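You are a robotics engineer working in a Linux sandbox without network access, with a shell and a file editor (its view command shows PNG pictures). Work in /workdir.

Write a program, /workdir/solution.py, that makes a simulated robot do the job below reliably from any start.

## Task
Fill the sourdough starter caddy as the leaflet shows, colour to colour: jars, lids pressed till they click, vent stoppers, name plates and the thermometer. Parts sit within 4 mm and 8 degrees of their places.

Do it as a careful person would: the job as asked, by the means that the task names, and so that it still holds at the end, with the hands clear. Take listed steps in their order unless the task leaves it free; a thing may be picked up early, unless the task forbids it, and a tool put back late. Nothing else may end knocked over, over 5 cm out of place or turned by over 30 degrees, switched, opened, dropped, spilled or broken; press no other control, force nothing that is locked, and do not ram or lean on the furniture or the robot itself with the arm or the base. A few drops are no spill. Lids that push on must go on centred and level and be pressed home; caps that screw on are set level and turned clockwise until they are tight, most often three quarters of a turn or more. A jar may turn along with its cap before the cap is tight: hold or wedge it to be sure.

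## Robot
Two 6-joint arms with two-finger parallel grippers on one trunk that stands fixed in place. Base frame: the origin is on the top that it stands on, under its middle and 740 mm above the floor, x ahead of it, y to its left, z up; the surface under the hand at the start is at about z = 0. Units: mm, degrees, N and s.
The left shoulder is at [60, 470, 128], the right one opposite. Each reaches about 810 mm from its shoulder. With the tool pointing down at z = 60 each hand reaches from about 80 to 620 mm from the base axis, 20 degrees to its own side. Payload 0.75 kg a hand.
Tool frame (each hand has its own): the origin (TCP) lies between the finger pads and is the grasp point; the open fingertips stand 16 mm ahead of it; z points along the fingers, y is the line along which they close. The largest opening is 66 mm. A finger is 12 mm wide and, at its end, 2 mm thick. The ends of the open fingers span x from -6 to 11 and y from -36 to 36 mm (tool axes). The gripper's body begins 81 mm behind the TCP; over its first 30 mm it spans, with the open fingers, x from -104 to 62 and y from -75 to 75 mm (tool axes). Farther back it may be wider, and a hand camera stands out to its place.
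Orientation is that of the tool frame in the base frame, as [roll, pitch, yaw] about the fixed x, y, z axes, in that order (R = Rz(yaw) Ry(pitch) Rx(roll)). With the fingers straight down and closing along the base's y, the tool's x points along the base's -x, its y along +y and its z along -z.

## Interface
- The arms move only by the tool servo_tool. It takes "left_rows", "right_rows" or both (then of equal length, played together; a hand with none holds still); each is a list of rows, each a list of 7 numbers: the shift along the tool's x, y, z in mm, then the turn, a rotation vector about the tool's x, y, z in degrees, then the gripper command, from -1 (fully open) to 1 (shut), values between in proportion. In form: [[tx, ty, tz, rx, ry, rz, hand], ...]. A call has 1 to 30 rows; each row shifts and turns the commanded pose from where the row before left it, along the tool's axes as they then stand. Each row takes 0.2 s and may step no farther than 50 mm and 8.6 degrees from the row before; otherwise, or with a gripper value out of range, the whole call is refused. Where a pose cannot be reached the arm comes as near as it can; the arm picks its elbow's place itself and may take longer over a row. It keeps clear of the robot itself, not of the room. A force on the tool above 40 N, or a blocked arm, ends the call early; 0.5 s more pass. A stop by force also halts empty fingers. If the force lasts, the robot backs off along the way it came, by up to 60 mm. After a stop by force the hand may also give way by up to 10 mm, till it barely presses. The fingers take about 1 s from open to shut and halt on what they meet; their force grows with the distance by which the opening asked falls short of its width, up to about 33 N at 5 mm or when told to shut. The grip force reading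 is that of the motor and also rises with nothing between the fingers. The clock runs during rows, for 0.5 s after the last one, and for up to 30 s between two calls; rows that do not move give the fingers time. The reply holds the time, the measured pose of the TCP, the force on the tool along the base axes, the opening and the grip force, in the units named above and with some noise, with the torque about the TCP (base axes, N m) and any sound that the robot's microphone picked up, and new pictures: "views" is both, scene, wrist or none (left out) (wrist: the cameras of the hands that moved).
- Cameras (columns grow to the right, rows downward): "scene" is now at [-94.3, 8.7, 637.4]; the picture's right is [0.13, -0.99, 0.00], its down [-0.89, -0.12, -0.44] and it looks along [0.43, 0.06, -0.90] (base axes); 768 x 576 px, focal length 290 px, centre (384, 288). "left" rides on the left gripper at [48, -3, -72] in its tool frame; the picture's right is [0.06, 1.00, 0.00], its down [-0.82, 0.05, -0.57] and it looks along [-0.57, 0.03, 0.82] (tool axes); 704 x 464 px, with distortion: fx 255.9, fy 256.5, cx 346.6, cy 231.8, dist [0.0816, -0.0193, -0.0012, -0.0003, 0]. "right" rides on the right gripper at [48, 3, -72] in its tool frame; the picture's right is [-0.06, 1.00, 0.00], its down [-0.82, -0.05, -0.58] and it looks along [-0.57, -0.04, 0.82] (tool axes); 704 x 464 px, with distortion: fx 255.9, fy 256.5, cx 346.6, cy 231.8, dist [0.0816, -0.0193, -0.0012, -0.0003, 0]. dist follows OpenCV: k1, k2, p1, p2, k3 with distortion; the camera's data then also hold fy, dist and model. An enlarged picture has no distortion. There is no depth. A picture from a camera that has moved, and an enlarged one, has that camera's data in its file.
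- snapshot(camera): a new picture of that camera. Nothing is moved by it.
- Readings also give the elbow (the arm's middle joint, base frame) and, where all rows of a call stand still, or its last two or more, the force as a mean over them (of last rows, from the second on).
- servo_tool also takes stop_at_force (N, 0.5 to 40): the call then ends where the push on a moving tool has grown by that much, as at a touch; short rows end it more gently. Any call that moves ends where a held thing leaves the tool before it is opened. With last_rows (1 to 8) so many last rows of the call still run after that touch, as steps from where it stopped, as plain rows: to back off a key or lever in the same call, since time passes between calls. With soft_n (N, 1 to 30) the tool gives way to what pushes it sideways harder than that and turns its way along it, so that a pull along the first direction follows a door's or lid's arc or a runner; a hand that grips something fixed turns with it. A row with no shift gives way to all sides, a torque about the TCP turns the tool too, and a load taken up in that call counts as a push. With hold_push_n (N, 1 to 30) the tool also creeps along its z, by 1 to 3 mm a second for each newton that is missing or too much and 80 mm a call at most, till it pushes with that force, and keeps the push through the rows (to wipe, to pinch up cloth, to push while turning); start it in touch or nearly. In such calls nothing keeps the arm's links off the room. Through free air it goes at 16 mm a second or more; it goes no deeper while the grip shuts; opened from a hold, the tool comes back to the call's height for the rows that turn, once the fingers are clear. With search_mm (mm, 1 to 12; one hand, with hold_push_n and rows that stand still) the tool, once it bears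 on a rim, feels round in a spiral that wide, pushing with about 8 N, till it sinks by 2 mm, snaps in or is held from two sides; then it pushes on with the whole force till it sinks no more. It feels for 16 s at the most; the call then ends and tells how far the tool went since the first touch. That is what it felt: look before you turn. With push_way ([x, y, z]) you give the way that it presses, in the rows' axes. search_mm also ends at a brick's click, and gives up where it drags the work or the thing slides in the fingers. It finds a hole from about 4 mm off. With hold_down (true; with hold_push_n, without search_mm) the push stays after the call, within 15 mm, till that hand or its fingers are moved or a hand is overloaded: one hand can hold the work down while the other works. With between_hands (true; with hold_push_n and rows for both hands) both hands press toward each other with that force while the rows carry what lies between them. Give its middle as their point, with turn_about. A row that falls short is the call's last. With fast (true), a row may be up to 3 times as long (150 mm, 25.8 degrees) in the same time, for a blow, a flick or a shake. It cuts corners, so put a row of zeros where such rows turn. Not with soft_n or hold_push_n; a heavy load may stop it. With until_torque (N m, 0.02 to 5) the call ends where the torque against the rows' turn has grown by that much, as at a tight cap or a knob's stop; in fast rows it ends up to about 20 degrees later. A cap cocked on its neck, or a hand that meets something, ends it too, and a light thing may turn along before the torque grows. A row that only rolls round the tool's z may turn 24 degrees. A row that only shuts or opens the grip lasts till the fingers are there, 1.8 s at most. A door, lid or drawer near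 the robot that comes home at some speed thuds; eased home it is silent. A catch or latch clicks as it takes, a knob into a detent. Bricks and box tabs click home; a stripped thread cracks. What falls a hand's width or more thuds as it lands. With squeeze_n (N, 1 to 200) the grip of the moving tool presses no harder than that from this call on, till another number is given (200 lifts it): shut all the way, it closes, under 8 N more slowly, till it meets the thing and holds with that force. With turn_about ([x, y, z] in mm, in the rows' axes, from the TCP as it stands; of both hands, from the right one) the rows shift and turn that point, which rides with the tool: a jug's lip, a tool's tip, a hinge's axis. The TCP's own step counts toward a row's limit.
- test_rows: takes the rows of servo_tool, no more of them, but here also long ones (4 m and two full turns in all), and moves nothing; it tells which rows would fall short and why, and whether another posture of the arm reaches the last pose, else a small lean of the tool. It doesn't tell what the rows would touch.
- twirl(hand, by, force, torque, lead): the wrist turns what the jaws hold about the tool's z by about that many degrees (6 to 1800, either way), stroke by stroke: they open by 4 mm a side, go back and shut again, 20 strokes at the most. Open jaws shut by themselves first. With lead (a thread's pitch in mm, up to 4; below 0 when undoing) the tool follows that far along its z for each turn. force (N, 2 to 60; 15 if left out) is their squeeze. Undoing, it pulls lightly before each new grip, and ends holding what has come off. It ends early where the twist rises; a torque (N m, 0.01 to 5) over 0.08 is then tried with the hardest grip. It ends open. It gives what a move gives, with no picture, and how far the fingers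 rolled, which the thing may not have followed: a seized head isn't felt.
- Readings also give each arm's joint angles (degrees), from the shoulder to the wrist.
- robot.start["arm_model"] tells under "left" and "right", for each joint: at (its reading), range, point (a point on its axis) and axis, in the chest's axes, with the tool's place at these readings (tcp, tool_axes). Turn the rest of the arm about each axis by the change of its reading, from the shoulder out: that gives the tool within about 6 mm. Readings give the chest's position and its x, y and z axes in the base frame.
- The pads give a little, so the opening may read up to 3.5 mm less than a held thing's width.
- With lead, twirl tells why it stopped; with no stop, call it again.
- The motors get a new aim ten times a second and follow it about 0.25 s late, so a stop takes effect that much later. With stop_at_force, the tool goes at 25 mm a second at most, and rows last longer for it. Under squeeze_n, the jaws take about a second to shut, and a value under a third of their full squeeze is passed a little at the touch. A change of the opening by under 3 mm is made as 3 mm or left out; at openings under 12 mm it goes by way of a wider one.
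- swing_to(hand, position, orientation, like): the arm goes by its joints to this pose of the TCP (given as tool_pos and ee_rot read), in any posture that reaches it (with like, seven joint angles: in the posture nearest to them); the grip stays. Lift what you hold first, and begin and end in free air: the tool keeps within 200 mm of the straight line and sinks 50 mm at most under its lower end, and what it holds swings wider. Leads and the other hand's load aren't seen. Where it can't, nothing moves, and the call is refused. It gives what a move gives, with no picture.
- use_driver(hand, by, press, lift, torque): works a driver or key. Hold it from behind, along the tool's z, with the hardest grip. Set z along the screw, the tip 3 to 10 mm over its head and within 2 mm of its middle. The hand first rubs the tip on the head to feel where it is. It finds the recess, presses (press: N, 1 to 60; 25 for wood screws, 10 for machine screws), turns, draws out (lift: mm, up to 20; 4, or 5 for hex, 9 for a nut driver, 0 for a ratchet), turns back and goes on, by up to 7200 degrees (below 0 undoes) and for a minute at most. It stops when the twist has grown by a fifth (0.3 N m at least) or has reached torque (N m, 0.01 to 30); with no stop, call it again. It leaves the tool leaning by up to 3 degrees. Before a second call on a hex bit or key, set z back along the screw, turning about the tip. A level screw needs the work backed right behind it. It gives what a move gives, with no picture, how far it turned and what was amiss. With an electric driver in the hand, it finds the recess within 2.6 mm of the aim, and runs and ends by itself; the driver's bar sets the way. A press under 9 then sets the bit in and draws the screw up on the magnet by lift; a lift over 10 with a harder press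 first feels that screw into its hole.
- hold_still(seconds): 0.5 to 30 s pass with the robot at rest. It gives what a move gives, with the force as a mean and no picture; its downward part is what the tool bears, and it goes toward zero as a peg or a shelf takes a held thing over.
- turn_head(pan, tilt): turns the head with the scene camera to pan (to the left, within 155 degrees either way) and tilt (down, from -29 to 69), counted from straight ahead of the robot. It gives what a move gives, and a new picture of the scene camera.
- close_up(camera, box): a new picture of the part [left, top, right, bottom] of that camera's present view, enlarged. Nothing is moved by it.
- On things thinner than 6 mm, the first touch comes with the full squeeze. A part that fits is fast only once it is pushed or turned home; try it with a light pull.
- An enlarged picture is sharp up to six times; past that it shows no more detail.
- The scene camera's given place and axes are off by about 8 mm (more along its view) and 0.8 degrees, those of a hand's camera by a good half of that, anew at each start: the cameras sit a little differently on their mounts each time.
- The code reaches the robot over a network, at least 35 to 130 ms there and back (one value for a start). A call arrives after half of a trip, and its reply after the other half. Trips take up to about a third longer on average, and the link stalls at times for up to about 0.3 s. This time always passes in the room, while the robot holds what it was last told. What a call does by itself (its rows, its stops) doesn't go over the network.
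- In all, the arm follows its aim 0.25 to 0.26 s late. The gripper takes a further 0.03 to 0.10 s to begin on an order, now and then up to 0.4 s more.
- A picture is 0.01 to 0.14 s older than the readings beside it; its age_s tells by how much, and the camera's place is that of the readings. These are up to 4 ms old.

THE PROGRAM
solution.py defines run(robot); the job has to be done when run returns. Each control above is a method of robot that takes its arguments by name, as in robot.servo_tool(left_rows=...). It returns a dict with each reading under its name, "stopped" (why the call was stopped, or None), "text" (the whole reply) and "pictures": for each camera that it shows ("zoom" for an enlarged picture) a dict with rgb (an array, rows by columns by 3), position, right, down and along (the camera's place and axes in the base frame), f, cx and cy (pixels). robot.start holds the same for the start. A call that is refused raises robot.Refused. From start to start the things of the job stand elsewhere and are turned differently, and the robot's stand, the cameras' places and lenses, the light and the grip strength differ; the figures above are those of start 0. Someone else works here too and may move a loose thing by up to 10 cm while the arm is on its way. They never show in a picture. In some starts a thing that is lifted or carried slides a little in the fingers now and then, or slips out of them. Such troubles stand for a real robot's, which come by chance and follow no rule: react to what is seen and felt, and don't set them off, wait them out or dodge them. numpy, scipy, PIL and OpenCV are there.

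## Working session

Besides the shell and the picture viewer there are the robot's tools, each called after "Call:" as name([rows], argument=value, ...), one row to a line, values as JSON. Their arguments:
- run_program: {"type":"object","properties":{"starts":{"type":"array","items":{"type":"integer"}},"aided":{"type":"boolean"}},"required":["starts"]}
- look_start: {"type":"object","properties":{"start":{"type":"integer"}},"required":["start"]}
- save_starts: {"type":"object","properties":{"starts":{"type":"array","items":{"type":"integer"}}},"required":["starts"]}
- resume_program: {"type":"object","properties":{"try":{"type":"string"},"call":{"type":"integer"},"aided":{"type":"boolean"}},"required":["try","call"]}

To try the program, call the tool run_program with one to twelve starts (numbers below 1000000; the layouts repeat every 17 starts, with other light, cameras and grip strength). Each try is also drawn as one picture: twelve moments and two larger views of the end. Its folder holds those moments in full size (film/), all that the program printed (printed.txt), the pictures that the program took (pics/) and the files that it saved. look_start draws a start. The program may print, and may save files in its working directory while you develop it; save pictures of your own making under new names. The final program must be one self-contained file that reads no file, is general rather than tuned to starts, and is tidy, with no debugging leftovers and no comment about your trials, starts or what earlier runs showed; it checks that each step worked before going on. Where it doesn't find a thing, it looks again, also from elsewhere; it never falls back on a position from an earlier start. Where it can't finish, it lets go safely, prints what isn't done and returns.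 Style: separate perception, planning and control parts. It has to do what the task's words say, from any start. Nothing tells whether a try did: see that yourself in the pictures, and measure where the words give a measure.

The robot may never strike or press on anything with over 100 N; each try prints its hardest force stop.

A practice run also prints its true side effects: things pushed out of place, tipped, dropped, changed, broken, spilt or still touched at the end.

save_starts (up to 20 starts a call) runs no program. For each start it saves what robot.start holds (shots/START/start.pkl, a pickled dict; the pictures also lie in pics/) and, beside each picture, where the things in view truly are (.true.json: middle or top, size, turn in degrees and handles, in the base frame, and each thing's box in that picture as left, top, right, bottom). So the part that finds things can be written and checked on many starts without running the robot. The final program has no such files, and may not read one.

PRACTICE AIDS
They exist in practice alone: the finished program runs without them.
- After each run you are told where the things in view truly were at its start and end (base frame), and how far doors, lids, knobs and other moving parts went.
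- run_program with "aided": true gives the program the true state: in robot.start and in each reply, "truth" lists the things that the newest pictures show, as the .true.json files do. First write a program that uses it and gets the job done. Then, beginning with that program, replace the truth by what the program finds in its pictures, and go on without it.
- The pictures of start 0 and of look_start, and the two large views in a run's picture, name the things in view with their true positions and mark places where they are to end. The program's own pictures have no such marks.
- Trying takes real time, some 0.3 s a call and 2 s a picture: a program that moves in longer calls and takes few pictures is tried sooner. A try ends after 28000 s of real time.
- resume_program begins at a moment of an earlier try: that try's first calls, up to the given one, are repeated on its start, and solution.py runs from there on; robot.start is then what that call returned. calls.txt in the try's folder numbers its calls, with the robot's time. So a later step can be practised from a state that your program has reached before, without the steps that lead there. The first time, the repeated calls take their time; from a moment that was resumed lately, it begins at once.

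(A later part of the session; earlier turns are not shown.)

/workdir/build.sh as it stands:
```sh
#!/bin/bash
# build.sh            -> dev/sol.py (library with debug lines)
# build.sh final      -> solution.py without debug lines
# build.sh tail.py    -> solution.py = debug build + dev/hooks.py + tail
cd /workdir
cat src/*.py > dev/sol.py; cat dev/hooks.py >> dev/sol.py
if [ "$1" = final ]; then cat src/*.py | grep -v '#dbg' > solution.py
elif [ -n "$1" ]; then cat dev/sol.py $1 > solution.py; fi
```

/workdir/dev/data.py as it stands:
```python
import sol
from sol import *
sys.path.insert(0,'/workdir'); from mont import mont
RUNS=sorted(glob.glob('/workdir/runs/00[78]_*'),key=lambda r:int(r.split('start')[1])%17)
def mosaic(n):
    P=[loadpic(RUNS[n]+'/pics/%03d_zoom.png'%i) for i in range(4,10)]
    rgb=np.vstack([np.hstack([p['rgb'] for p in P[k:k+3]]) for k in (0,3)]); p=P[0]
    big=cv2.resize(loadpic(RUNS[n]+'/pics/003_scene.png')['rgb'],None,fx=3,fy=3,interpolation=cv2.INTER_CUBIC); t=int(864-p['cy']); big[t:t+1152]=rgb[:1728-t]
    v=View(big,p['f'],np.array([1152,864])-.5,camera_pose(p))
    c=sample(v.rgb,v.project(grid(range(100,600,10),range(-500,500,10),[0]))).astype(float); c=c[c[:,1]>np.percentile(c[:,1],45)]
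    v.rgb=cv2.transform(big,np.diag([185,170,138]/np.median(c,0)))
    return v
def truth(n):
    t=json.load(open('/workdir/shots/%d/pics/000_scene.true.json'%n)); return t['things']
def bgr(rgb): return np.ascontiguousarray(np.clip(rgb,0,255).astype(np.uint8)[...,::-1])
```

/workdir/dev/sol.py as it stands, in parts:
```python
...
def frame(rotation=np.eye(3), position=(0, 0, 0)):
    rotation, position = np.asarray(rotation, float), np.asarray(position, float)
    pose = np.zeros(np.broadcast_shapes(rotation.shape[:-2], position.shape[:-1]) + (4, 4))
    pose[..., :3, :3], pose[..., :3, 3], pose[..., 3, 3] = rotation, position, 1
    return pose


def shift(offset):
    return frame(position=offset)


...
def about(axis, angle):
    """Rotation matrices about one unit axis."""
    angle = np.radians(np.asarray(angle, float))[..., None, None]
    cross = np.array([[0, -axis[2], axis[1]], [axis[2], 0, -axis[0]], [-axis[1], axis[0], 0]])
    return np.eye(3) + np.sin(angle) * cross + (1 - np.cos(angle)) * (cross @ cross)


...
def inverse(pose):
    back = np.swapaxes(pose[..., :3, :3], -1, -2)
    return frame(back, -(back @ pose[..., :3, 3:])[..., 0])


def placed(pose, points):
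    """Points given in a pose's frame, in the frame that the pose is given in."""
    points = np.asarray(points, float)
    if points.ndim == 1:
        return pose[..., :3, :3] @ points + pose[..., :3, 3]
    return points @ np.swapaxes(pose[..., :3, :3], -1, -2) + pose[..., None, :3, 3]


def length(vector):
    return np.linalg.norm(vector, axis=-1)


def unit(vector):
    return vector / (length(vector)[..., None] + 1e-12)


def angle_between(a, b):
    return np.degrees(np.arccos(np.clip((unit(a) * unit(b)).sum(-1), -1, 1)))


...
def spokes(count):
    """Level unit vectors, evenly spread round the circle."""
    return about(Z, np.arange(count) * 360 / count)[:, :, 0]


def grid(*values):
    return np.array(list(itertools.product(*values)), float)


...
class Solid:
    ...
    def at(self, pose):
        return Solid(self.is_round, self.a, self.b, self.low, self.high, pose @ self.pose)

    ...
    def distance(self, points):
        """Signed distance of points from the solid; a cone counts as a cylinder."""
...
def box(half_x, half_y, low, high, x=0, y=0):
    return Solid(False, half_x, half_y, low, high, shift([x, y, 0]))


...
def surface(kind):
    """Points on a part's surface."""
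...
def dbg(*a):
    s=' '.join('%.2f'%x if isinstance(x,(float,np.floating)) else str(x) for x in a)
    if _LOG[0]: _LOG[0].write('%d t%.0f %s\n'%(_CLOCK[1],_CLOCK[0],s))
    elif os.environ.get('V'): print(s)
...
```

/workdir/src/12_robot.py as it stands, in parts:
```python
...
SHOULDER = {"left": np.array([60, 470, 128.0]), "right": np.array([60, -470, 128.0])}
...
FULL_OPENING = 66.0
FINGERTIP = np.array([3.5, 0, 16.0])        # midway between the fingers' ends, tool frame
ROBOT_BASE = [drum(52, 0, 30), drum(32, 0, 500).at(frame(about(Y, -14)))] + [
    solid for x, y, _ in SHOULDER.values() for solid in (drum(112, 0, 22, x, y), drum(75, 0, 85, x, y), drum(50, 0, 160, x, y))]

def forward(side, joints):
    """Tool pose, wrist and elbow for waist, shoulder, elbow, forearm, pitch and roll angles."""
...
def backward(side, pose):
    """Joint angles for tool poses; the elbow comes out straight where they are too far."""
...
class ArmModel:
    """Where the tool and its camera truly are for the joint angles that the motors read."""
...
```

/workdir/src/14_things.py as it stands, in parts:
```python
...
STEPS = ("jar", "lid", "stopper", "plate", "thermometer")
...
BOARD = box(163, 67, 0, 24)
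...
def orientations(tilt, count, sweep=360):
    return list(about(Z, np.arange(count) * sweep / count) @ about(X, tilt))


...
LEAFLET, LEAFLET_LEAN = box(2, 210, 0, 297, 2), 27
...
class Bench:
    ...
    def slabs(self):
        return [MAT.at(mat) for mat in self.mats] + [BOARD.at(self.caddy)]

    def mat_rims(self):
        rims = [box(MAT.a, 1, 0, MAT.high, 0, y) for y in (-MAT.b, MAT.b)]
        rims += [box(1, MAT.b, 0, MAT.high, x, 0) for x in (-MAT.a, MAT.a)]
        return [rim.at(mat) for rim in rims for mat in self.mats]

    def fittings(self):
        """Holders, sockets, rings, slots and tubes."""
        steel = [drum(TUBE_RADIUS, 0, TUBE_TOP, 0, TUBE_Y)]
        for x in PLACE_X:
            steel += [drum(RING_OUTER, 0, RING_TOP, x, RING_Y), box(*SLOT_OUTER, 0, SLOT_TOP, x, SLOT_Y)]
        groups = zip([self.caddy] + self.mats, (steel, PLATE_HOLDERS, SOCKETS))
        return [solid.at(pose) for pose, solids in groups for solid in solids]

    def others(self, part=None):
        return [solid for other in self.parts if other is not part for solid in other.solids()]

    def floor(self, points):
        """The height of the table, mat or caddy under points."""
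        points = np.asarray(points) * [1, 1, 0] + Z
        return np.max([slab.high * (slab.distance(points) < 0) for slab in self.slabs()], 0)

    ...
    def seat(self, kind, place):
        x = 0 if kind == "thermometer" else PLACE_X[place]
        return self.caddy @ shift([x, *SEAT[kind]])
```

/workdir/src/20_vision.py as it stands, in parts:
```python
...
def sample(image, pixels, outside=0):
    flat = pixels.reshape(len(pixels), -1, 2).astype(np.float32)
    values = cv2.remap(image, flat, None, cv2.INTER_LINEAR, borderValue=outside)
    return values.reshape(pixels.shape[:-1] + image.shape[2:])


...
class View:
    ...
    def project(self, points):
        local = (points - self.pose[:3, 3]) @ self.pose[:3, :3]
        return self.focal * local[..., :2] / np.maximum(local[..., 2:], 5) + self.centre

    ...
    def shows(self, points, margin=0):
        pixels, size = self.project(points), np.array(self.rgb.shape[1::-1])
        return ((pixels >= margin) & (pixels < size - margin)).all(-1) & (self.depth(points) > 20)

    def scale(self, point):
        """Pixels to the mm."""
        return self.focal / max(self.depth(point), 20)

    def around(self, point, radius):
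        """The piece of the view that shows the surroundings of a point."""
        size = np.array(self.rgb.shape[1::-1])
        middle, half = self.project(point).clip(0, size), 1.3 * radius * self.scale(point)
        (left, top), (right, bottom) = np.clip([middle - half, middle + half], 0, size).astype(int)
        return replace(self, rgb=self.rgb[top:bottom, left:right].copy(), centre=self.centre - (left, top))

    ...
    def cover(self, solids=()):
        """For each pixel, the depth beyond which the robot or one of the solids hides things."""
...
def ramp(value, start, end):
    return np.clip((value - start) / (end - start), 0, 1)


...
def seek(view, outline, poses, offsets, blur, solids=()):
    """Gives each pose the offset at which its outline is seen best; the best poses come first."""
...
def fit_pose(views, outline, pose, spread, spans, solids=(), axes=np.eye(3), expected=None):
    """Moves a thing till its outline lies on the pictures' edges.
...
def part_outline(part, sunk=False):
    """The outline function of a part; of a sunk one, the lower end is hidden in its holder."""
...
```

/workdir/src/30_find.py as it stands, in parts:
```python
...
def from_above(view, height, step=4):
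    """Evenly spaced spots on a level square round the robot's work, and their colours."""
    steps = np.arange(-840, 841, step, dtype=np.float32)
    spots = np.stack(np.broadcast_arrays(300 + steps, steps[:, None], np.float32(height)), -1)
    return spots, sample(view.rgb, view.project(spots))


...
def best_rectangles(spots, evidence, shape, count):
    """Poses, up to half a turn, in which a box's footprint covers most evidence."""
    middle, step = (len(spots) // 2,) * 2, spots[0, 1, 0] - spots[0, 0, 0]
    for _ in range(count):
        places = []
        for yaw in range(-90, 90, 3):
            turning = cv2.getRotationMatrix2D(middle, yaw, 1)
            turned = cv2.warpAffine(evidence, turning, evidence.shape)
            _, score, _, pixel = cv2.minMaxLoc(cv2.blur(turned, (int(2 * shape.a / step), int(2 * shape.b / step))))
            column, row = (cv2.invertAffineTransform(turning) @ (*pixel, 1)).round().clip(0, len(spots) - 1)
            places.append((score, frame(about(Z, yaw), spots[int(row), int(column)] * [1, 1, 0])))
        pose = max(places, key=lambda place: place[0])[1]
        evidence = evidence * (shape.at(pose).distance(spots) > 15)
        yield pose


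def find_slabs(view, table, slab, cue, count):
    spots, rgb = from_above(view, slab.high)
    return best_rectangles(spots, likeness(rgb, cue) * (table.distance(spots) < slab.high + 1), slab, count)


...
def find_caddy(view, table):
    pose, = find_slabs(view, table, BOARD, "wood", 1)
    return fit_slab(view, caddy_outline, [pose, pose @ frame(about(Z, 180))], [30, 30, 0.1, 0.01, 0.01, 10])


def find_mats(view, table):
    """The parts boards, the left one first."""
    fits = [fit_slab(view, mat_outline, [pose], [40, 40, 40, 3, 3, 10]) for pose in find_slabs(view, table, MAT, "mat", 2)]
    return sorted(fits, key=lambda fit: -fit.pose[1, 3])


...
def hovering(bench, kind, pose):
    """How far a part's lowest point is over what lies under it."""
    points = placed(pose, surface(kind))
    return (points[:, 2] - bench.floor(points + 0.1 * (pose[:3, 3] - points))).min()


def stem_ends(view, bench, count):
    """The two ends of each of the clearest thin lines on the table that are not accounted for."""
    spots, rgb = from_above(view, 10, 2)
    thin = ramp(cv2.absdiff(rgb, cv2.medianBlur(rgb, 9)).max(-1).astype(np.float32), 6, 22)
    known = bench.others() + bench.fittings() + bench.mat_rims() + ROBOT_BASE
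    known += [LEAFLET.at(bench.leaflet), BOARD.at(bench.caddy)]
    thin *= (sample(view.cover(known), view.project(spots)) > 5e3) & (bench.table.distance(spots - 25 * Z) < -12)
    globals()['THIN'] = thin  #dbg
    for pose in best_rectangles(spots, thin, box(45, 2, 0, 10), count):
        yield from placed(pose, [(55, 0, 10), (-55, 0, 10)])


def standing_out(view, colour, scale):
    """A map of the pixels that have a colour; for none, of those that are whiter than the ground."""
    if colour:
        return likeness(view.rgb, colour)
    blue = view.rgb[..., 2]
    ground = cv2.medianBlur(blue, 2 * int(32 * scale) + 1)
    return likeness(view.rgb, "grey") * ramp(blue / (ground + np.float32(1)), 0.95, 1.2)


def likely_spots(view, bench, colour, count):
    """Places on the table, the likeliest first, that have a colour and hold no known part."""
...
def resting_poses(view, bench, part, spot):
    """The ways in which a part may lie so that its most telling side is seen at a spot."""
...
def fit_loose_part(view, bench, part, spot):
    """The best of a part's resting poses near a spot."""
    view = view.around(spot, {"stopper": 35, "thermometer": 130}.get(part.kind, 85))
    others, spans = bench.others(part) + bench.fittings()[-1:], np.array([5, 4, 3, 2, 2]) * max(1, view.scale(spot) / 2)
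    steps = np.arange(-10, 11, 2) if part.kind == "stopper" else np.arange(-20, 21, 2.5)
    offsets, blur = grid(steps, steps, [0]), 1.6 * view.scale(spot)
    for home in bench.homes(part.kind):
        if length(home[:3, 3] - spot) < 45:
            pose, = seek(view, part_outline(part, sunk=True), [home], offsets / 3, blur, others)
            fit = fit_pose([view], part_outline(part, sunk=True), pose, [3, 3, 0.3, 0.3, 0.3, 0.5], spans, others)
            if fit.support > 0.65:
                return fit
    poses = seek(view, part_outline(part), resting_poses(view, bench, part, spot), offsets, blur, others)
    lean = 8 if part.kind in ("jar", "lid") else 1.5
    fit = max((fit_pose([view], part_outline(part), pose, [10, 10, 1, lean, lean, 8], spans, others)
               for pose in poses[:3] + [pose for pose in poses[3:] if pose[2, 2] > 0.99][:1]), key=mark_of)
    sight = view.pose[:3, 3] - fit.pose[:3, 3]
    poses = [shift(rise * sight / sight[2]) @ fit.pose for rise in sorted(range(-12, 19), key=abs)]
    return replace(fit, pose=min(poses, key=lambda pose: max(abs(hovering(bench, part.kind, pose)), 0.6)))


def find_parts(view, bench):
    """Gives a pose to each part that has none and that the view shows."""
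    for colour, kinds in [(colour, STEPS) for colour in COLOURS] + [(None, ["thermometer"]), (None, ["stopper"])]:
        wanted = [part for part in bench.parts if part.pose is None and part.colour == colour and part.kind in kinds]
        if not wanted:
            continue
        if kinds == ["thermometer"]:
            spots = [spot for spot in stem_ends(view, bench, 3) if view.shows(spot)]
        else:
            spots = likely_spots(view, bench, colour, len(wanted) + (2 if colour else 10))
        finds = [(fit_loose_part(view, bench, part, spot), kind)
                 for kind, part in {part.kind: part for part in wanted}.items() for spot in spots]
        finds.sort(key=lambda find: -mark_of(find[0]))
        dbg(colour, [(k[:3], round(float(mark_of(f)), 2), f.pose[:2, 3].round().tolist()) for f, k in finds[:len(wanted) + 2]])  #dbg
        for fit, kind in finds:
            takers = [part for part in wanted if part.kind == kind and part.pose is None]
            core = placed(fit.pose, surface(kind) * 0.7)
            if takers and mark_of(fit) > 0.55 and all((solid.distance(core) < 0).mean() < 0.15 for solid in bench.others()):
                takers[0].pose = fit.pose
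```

View /workdir/v/a.png

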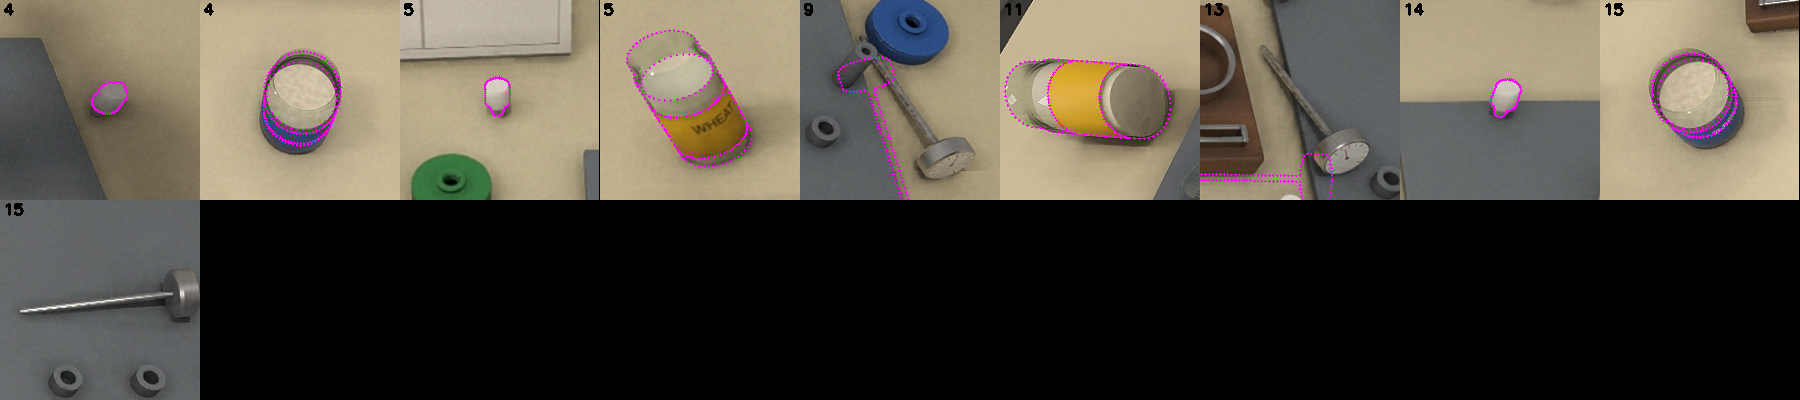

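```bash
cd /workdir && python3 - <<'E'
p='src/30_find.py'; s=open(p).read()
a=s.index("def stem_ends"); b=s.index("def standing_out")
s=s[:a]+s[b:]
s=s.replace('''        pose = max(places, key=lambda place: place[0])[1]
        evidence = evidence * (shape.at(pose).distance(spots) > 15)
        yield pose''','''        score, pose = max(places, key=lambda place: place[0])
        evidence = evidence * (shape.at(pose).distance(spots) > 10)
        yield score, pose''').replace('"""Poses, up to half a turn, in which','"""Scores and poses, up to half a turn, with which')
s=s.replace("    pose, = find_slabs(",'    (_, pose), = find_slabs(').replace('for pose in find_slabs(','for _, pose in find_slabs(')
a=s.index("    sight = view.pose[:3, 3] - fit.pose[:3, 3]"); b=s.index("def find_parts")
s=s[:a]+'''    return replace(fit, pose=brought_to_rest(view, bench, part.kind, fit.pose))


def thermometer_fits(view, bench, part):
    """Fits the thermometer, either way round, to the clearest thin lines not accounted for."""
    spots, rgb = from_above(view, 10, 2)
    thin = ramp(cv2.absdiff(rgb, cv2.medianBlur(rgb, 9)).max(-1).astype(np.float32), 6, 22)
    known = bench.others() + bench.fittings() + bench.mat_rims() + ROBOT_BASE
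    known += [replace(LEAFLET, a=12, b=LEAFLET.b + 8, low=-8).at(bench.leaflet), BOARD.at(bench.caddy)]
    thin *= (sample(view.cover(known), view.project(spots)) > 5e3) & (bench.table.distance(spots - 25 * Z) < -12)
    for strength, stem in best_rectangles(spots, thin, box(45, 2, 0, 10), 4):
        if strength > 0.2:
            piece = view.around(stem[:3, 3], 100)
            for dial in placed(stem, [(55, 0, 10), (-55, 0, 10)]):
                poses = [pose for pose in resting_poses(piece, bench, part, dial)
                         if angle_between(pose[:3, 2], dial - stem[:3, 3]) < 15]
                offsets = grid(range(-24, 25, 2), range(-8, 9, 2), [0]) @ stem[:3, :3].T
                pose = seek(piece, part_outline(part), poses, offsets, 1.3 * view.scale(dial), bench.others())[0]
                fit = fit_pose([piece], part_outline(part), pose, [10, 10, 1, 1.5, 1.5, 8], (4, 3, 2, 2), bench.others())
                yield replace(fit, support=fit.support * min(1, 0.5 + strength),
                              pose=brought_to_rest(view, bench, part.kind, fit.pose))


'''+s[b:]
s=s.replace('''def standing_out''','''def brought_to_rest(view, bench, kind, pose):
    """Slides a pose along the line of sight till the part rests on what lies under it."""
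    sight = view.pose[:3, 3] - pose[:3, 3]
    poses = [shift(rise * sight / sight[2]) @ pose for rise in sorted(range(-12, 19), key=abs)]
    return min(poses, key=lambda pose: max(abs(hovering(bench, kind, pose)), 0.6))


def standing_out''')
s=s.replace('''            spots = [spot for spot in stem_ends(view, bench, 3) if view.shows(spot)]
        else:
            spots = likely_spots(view, bench, colour, len(wanted) + (2 if colour else 10))
        finds = [(fit_loose_part(view, bench, part, spot), kind)
                 for kind, part in {part.kind: part for part in wanted}.items() for spot in spots]
''','''            finds = [(fit, "thermometer") for fit in thermometer_fits(view, bench, wanted[0])]
        else:
            finds = [(fit_loose_part(view, bench, part, spot), kind)
                     for spot in likely_spots(view, bench, colour, len(wanted) + (2 if colour else 10))
                     for kind, part in {part.kind: part for part in wanted}.items()]
''')
open(p,'w').write(s)
E
sed -i 's/drum(112, 0, 22, x, y)/drum(120, 0, 22, x, y)/' src/12_robot.py
./build.sh; cd dev;  V=1 python3 s2.py > o.txt; grep -v '^[a-zN]' o.txt | cut -c1-200; grep "'the'" o.txt | cut -c1-150 | sed "s/'the', //g; s/, \[[^]]*\]//g; s/None//" | tr -d '\n'; echo; grep "'sto'" o.txt | sed "s/'sto', //g; s/, \[[^]]*\]//g; s/None//; s/[(),]//g" | tr -d '\n'
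```

```text
0 11.3s True med 2.1 []
1 9.2s True med 1.7 []
2 8.6s True med 4.0 []
3 9.4s True med 1.7 [] thermometer [-7. -1.  6.] 88-8;
4 9.1s True med 2.4 [] stopper [  9. -13.  -4.] 0+85; blue jar [0. 0. 4.] 0+10;
5 8.4s True med 4.6 [] stopper [ 7.  2. -4.] 0+85; yellow jar [2. 9. 0.] 0+0;
6 9.1s True med 2.6 []
7 9.8s True med 3.1 []
8 9.0s True med 2.6 []
9 9.3s True med 3.9 []
10 8.6s True med 3.1 []
11 8.7s True med 2.6 [] yellow jar [2. 9. 1.] 90-1;
12 9.1s True med 2.3 []
13 10.4s True med 1.1 [] thermometer [-26.   7.   4.] 77+4;
14 9.4s True med 2.4 [] stopper [ 5. -4. -4.] 0+85;
15 10.6s True med 3.3 [] blue jar [2. 3. 5.] 0+14;
16 7.8s True med 2.6 []
 [(0.82), (0.57), (0.53)] [(0.73), (0.43), (0.38)] [(0.74), (0.6), (0.52)] [(0.71), (0.67), (0.53)] [(0.84), (0.46), (0.45)] [(0.83), (0.59), (0.59)] [(0.78), (0.54), (0.47)] [(0.87), (0.51), (0.45)] [(0.85), (0.52), (0.48)] [(0.71), (0.62), (0.62)] [(0.83), (0.61), (0.6)] [(0.74), (0.61), (0.5)] [(0.65), (0.56), (0.42)] [(0.6), (0.56), (0.5)] [(0.83), (0.45), (0.36)] [(0.8), (0.62), (0.51)] [(0.88), (0.53), (0.51)]
 [1.06 1.06 1.03 1.0 0.62 0.6] [1.06 0.93 0.91 0.86 0.75 0.66] [1.06 1.05 1.02 0.99 0.61 0.61] [1.03 1.03 1.0 0.99 0.59 0.57] [1.06 0.98 0.98 0.89 0.63 0.62] [1.06 0.98 0.98 0.91 0.65 0.63] [1.06 1.06 1.06 0.95 0.65 0.63] [1.06 1.0 0.97 0.93 0.69 0.64] [1.04 1.03 0.99 0.97 0.56 0.56] [1.05 1.04 0.99 0.98 0.66 0.63] [1.05 1.02 1.0 0.96 0.62 0.59] [1.04 1.04 1.02 1.01 0.62 0.56] [1.05 1.04 1.04 0.82 0.63 0.61] [1.06 1.05 0.98 0.93 0.77 0.58] [1.06 1.03 0.99 0.97 0.78 0.7] [1.02 0.95 0.94 0.94 0.64 0.63] [1.06 1.06 1.04 1.03 0.49 0.47]
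```

```bash
cd /workdir && sed -n 1,25p dev/t2.py | cut -c1-220; grep -n swing_to dev/*.py | cut -c1-250 | head -3; cat >> src/12_robot.py <<'E'
def hand_balls(opening):
    """Balls (x, y, z, radius) in the tool frame that cover the hand, the fingers' ends first."""
    balls = []
    for back in (0, 7, 15, 24, 35, 48, 62, 78):
        thickness, xs = 2 + 0.43 * back, np.linspace(-1 - 0.36 * back, 9 + 0.26 * back, 3)
        balls += [(x, way * (opening / 2 + out), 16 - back, back / 20)
                  for x in xs for out in (0, thickness) for way in (1, -1)]
    balls += [(x, y, -101, 24) for x in (-14, 14) for y in (-54, -27, 0, 27, 54)]
    return np.array(balls + [(52, 0, -88, 28), (-85, 0, -106, 29), (-50, 0, -125, 26), (0, 0, -140, 42)])


E
cat > src/40_plan.py <<'E'

# ======================================================================================
# Planning: grips, places to regrip, and ways through the air
# ======================================================================================

@dataclass
class Handling:
    """How a kind of part is held and put in its place."""
    width: float        # between the fingers
    height: float       # of the grip on the part's axis
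    depth: float        # of that point behind the fingers' ends
    travel: float       # from the rim of its place down to its seat
    push: float         # the most that it is pushed with
    lean_cost: float    # of putting it in with a hand that leans by 30 degrees


HANDLING = {
    "jar": Handling(52, 12, 13, 16.5, 8, 2.0),
    "lid": Handling(55, -2, 4.5, 11, 34, 4.0),
    "stopper": Handling(18, 6.5, 5.5, 11, 24, 2.5),
    "plate": Handling(52, 7, 9, 9.5, 5, 0.7),
    "thermometer": Handling(34, 53, 10, 40, 4, 0.2),
}
HOVER = 50.0
LOWEST_JOINTS = np.array([-170, -95, 30, -140, 15, -166])
HIGHEST_JOINTS = np.array([170, 66, 170, 140, 119, 166])
GRIP_ANGLES = sorted({way * angle for way in (1, -1) for angle in (0, 8, 16, 24, 32, 40, 48, 56, 64, 72, 80, 90, 105, 120, 135)})
REGRIP_COST = 6.0


@dataclass
class Move:
    """One hand takes a part at a tool pose and sets it down at a pose of the part."""
    side: str
    take: np.ndarray
    put: np.ndarray
    target: np.ndarray
    final: bool


def openings(kind):
    """How wide the fingers are to take a part, and to leave it."""
    return min(HANDLING[kind].width + 16, FULL_OPENING), HANDLING[kind].width + 8


@functools.cache
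def grips(kind):
    """Tool poses in the part's frame; those in one row hold the part alike."""
    headings = np.arange(0, 360, 180 if kind == "plate" else 15)
    rotations = about(Z, headings) @ about(Y, np.array(GRIP_ANGLES)[:, None] + 180)
    poses = frame(rotations, HANDLING[kind].height * Z) @ shift(HANDLING[kind].depth * Z - FINGERTIP)
    return poses.reshape(-1, 1, 4, 4) if kind == "plate" else poses


def lifted(tool, height):
    """A tool pose raised without closing in on what is between its fingers."""
    across = tool[..., :3, 1]
    return shift(height * unit(Z - across * across[..., 2:])) @ tool


def posture_cost(model, tools):
    """Infinite where the arm cannot get to the poses and above them, high near its limits."""
    joints = model.joints(np.array([tools, lifted(tools, HOVER)]))
    room = np.minimum(joints - LOWEST_JOINTS, HIGHEST_JOINTS - joints).min(0)
    cost = (ramp(room, [10, 8, 25, 60, 15, 40], np.zeros(6)) ** 2 * [1, 1, 4, 2, 2, 0.5]).sum(-1)
    cost += (tools[..., 2, 1] / 0.25) ** 2 + 0.2 * (joints[0, ..., 5] / 180) ** 2
    return np.where((room > 0).all(-1) & (np.abs(tools[..., 2, 1]) < 0.6), cost, np.inf)


def gaps(solids, points, within=150):
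    """The distance of points from the nearest of the solids that are near their middle."""
    flat = points.reshape(-1, 3)
    middle = (flat.min(0) + flat.max(0)) / 2
    reach = length(flat - middle).max() + within
    return functools.reduce(np.minimum, (solid.distance(points) for solid in solids if solid.distance(middle) < reach),
                            np.full(points.shape[:-1], float(within)))


class Planner:
    """Plans for one part, or for an empty hand, among everything else on the bench."""

    def __init__(self, bench, models, part=None):
        self.bench, self.models, self.part = bench, models, part
        self.ground = [replace(bench.table, a=2000, b=2000)]
        self.ground += [replace(slab, a=slab.a + 4, b=slab.b + 4) for slab in bench.slabs()]
        self.things = bench.others(part) + bench.fittings() + ROBOT_BASE + [LEAFLET.at(bench.leaflet)]

    def crowding_cost(self, tools, opening):
        """Infinite where the hand would touch something on its way down, high where it is close."""
        balls = hand_balls(opening)
        points = placed(np.array([lifted(tools, height) for height in (0, 20, HOVER)]), balls[:, :3])
        to_things = (gaps(self.things, points, 60) - balls[:, 3]).min((0, 2))
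        to_ground = gaps(self.ground, points[0], 60) - balls[:, 3]
        gap = np.minimum(to_things, to_ground[:, balls[:, 2] < -25].min(1) - 3)
        overhang = (self.bench.table.distance(points[0] * [1, 1, 0] - 15 * Z) + balls[:, 3]).max(1)
        cost = 5 * ramp(gap, 13, 0) ** 2 + ((overhang - 30).clip(0) / 25) ** 2
        return np.where((gap > 0.5) & (to_ground.min(1) > 0.5), cost, np.inf)

    def free_spots(self):
        """Level spots with room around them, spread over the table."""
        spots = grid(range(100, 561, 20), range(-460, 461, 20), [0])
        floors = self.bench.floor(spots[:, None] + np.r_[spokes(12) * 25, spokes(16) * 45])
        spots[:, 2] = floors.max(1)
        room = gaps(self.things, spots + 12 * Z, 110) * (np.ptp(floors, axis=1) == 0) * (spots[:, 2] < BOARD.high)
        chosen = []
        for spot in spots[np.argsort(np.abs(spots[:, 1]) / 20 - room)][:(room > 55).sum()]:
            if all(length(spot - other) > 45 + abs(spot[1]) / 4 for other in chosen):
                chosen.append(spot)
        return chosen

    def layovers(self):
        """Poses in which the part can be set down to be taken anew, each with a cost of its own."""
        kind = self.part.kind
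        for spot in self.free_spots():
            for tilt, count, cost in LAYOVERS[kind]:
                for rotation in orientations(tilt, count):
                    pose = frame(rotation, spot - (surface(kind) @ rotation[2]).min() * Z)
                    points = placed(pose, surface(kind))
                    if gaps(self.things, points).min() > 25 and np.ptp(self.bench.floor(points)) == 0:
                        yield pose, cost + length(spot - self.part.pose[:3, 3]) / 1000

    def stances(self, pose, lean_cost=1.0):
        """For each hand and grip, the cost of holding the part at a pose, things around aside."""
        tools = pose @ grips(self.part.kind)
        leaning = lean_cost * (angle_between(tools[..., :3, 2], -Z) / 30) ** 2
        return np.array([posture_cost(model, tools) + leaning for model in self.models.values()])

    def add_crowding(self, costs, pose, opening):
        possible = np.isfinite(costs).any(0)
        if possible.any():
            costs[:, possible] += self.crowding_cost((pose @ grips(self.part.kind))[possible], opening)

    def next_move(self, seat, setbacks=()):
        """The first move of the cheapest way to the seat; tool poses that failed cost more."""
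        kind = self.part.kind
        poses, extras = [self.part.pose, seat], [np.inf, 0]
        costs = [self.stances(self.part.pose), self.stances(seat, HANDLING[kind].lean_cost)]
        if kind == "thermometer":
            costs[1][:, inverse(grips(kind))[..., 0, 2] < np.sin(np.radians(60))] = np.inf  # the dial would hide the tip
        for pose, cost, opening in zip(poses, costs, openings(kind)):
            self.add_crowding(cost, pose, opening)
            for side, tool in setbacks:
                apart = np.abs((pose @ grips(kind) - tool)[..., :3, :] * [40, 40, 40, 1]).max((-1, -2))
                cost[list(self.models).index(side)] += 1.5 * ramp(apart, 30, 10)
        checked, way = {0, 1}, self.cheapest_way(costs, extras)
        if way[0] > 2 * REGRIP_COST:
            for pose, extra in self.layovers():
                poses.append(pose)
                extras.append(extra)
                costs.append(self.stances(pose))
            while unchecked := {stop for stop, _ in (way := self.cheapest_way(costs, extras))[1]} - checked:
                for stop in unchecked:
                    self.add_crowding(costs[stop], poses[stop], openings(kind)[0])
                checked |= unchecked
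        dbg('plan', self.part, way[0], [(stop, poses[stop][:2, 3].round().tolist(), 'LR'[hold[0]], GRIP_ANGLES[hold[1] // (1 + (kind == 'plate'))]) for stop, hold in way[1]])  #dbg
        if not way[1]:
            return None
        stop, hold = way[1][0]
        take, put = (poses[end] @ grips(kind)[hold[1], costs[end][hold].argmin()] for end in (0, stop))
        return Move(list(self.models)[hold[0]], take, put, poses[stop], stop == 1)

    @staticmethod
    def cheapest_way(costs, extras):
        """The cost and the (stop, (hand, grip)) legs of the best way from stop 0 to stop 1."""
        holding = np.array([cost.min(-1).ravel() for cost in costs])
        remaining = np.where(np.arange(len(costs)) == 1, 0, np.inf)
        for _ in range(4):
            putting = holding + (remaining + extras)[:, None]
            taking = holding + putting.min(0)
            remaining = np.minimum(remaining, REGRIP_COST + taking.min(1))
        stop, legs = 0, []
        while stop != 1 and np.isfinite(remaining[0]):
            hold = taking[stop].argmin()
            stop = int(putting[:, hold].argmin())
            legs.append((stop, np.unravel_index(hold, costs[0].shape[:2])))
        return remaining[0], legs

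    def clearances(self, side, joints, opening, load=None):
        """How near the arm and its load (points in the tool frame) come to anything."""
        balls = hand_balls(opening)
        if load is not None:
            balls = np.r_[balls, np.c_[load, np.zeros(len(load))]]
        _, wrist, elbow = forward(side, joints)
        forearm = np.linspace(wrist, elbow, 6, axis=1)
        points = np.concatenate([placed(self.models[side].tool(joints), balls[:, :3]), forearm], 1)
        return (gaps(self.things + self.ground, points) - np.r_[balls[:, 3], [45] * 6]).min(1)

    def raised(self, side, joints, height):
        """The joints with the tool at a height, drawn in as far as the arm's reach demands."""
        model = self.models[side]
        tool = model.tool(joints)
        tool[2, 3] = max(height, tool[2, 3])
        while (joints := model.joints(tool))[2] < LOWEST_JOINTS[2]:
            tool[:3, 3] -= 4 * about(Z, joints[0])[:, 0]
        return joints.clip(LOWEST_JOINTS, HIGHEST_JOINTS)

    def route(self, side, start, goal, opening, load=None):
        """Joint waypoints of a low way that keeps its distance from everything, if there is one."""
        heights = self.models[side].tool(np.array([start, goal]))[:, 2, 3]
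        best = (-10, None)
        for detour, rise in itertools.product(range(4), (-np.inf, 0, 30, 60, 100, 140, 190)):
            up, down = ([end] + [np.r_[self.raised(side, end, low + share * (heights.max() + rise - low))[:5], end[5]]
                                 for share in (0.5, 1)] for end, low in zip((start, goal), heights))
            tucked = [np.r_[end[0], PARKED[side][1:5], end[5]] for end in (start, goal)]
            across = ([], [np.r_[down[-1][0], up[-1][1:]]], [np.r_[up[-1][0], down[-1][1:]]], tucked)[detour]
            waypoints = np.array(up + across + down[::-1])
            path = np.vstack([np.linspace(a, b, int(np.abs((b - a) / [2, 2, 3, 4, 4, 10]).max()) + 2)
                              for a, b in zip(waypoints, waypoints[1:])])
            free = self.clearances(side, path, opening, load)
            gone = np.r_[0, np.cumsum(length(np.diff(forward(side, path)[0][:, :3, 3], axis=0)))]
            needed = np.minimum(np.minimum(free[0] + gone / 6, free[-1] + (gone[-1] - gone) / 6) - 3, 22)
            best = max(best, ((free - needed).min(), waypoints[1:]), key=lambda option: option[0])
            if best[0] >= 0:
                break
        return best[1]


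E
python3 - <<'E'
p='src/40_plan.py'; s=open(p).read()
s=s.replace('''HOVER = 50.0
''','''# How a part can be set down on the way: its tilt, the number of headings, the cost of the risk.
LAYOVERS = {
    "jar": [(0, 1, 0), (90, 8, 2)],
    "lid": [(0, 1, 0), (90, 4, 8)],
    "stopper": [(0, 1, 2), (90, 8, 3)],
    "plate": [(0, 18, 5)],
    "thermometer": [(82, 8, 1)],
}
PARKED = {side: backward(side, frame(about(Y, 180), shoulder * [0, 0.915, 0] + [300, 0, 320]))
          for side, shoulder in SHOULDER.items()}
HOVER = 50.0
''')
open(p,'w').write(s)
E
./build.sh; cd dev; cat > p1.py <<'E'
from data import *
B=pickle.load(open('benches.pkl','rb')); M={s:ArmModel(s,np.eye(4)) for s in SHOULDER}; print(PARKED)
out=[]; sol.dbg=lambda *a: out.append(a)
for n in map(int,sys.argv[1:]) if sys.argv[1:] else range(17):
    b=B[n]; o=[]; t0=time.time(); fails=0; top=[]
    for kind in STEPS:
        for i,p in enumerate([p for p in b.parts if p.kind==kind]):
            pl=Planner(b,M,p); m=pl.next_move(b.seat(kind,i)); a=out[-1]
            if a[2]>10: o.append('%s%d %.0f:%s'%(kind[0],i,a[2],'>'.join('%s%d'%x[2:] for x in a[3])))
            if m:
                q=[M[m.side].joints(lifted(T,HOVER)) for T in (m.take,m.put)]
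                r=[pl.route(m.side,PARKED[m.side],q[0],66),pl.route(m.side,*q,HANDLING[kind].width,placed(inverse(m.take)@p.pose,surface(kind)))]
                if any(x is None for x in r): o.append('NOROUTE %s%d %s'%(kind[0],i,[x is None for x in r]))
            p.pose=b.seat(kind,i)
    print(n,'%.0fs'%(time.time()-t0),' | '.join(o))
E
python3 p1.py
```

```text
def down(p,yaw=0,beta=0,roll=0):
    return frame(about(Z,yaw)@about(Y,-beta)@about(X,roll)@np.diag([-1.,1,-1]),p)
def tru(robot,name,near=None):
    c=[t for t in robot.truth if name in t['name']]
    if near is not None: c.sort(key=lambda t:length(np.array(t['centre'])-near))
    return c[0] if c else None
def showtruth(robot,name,near=None):
    robot.snapshot(camera='scene'); t=tru(robot,name,near)
    dbg('   TRUTH',name,t and (t['centre'],t['yaw'],t['tilt'])); return t
def extra(r): return {k:v for k,v in r.items() if not k.startswith(('left_','right_','chest','head','clock','text','pictures','truth','left joints','right joints')) and v}
def rep(a,tag,r=None):
    dbg(tag,a.tool[:3,3],'lag',(a.aim-a.joints).round(2).tolist(),'F',a.reading('contact_force'),'w',a.reading('width'),extra(r) if r else '')
def settle(a,pose,point=FINGERTIP,tol=.4,n=8):
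    o=[]
    for i in range(n):
        m=placed(a.tool,point)-placed(pose,point); o.append(str(m))
        if length(m[:2])<tol and abs(m[2])<2*tol: break
        a.move(pose)
    dbg('  settle',' '.join(o),difference(a.tool,pose)[3:])
def calib(a,C):
    s=1 if a.side=='left' else -1; c=C[:3,3]; to=heading(c-SHOULDER[a.side])
    vs=[]
    a.move(down([300,s*330,200],to))
    for w in (30,66):
        a.set_grip(w); v=a.look(); v.pose=a.model.nominal_camera; v.blinds=[]; vs.append(v)Traceback (most recent call last):
  File "/workdir/dev/p1.py", line 1, in <module>
    from data import *
  File "/workdir/dev/data.py", line 1, in <module>
    import sol
  File "/workdir/dev/sol.py", line 1169
    while unchecked := {stop for stop, _ in (way := self.cheapest_way(costs, extras))[1]} - checked:
                                             ^^^^^^^^^^^^^^^^^^^^^^^^^^^^^^^^^^^^^^^
SyntaxError: assignment expression cannot be used in a comprehension iterable expression
```

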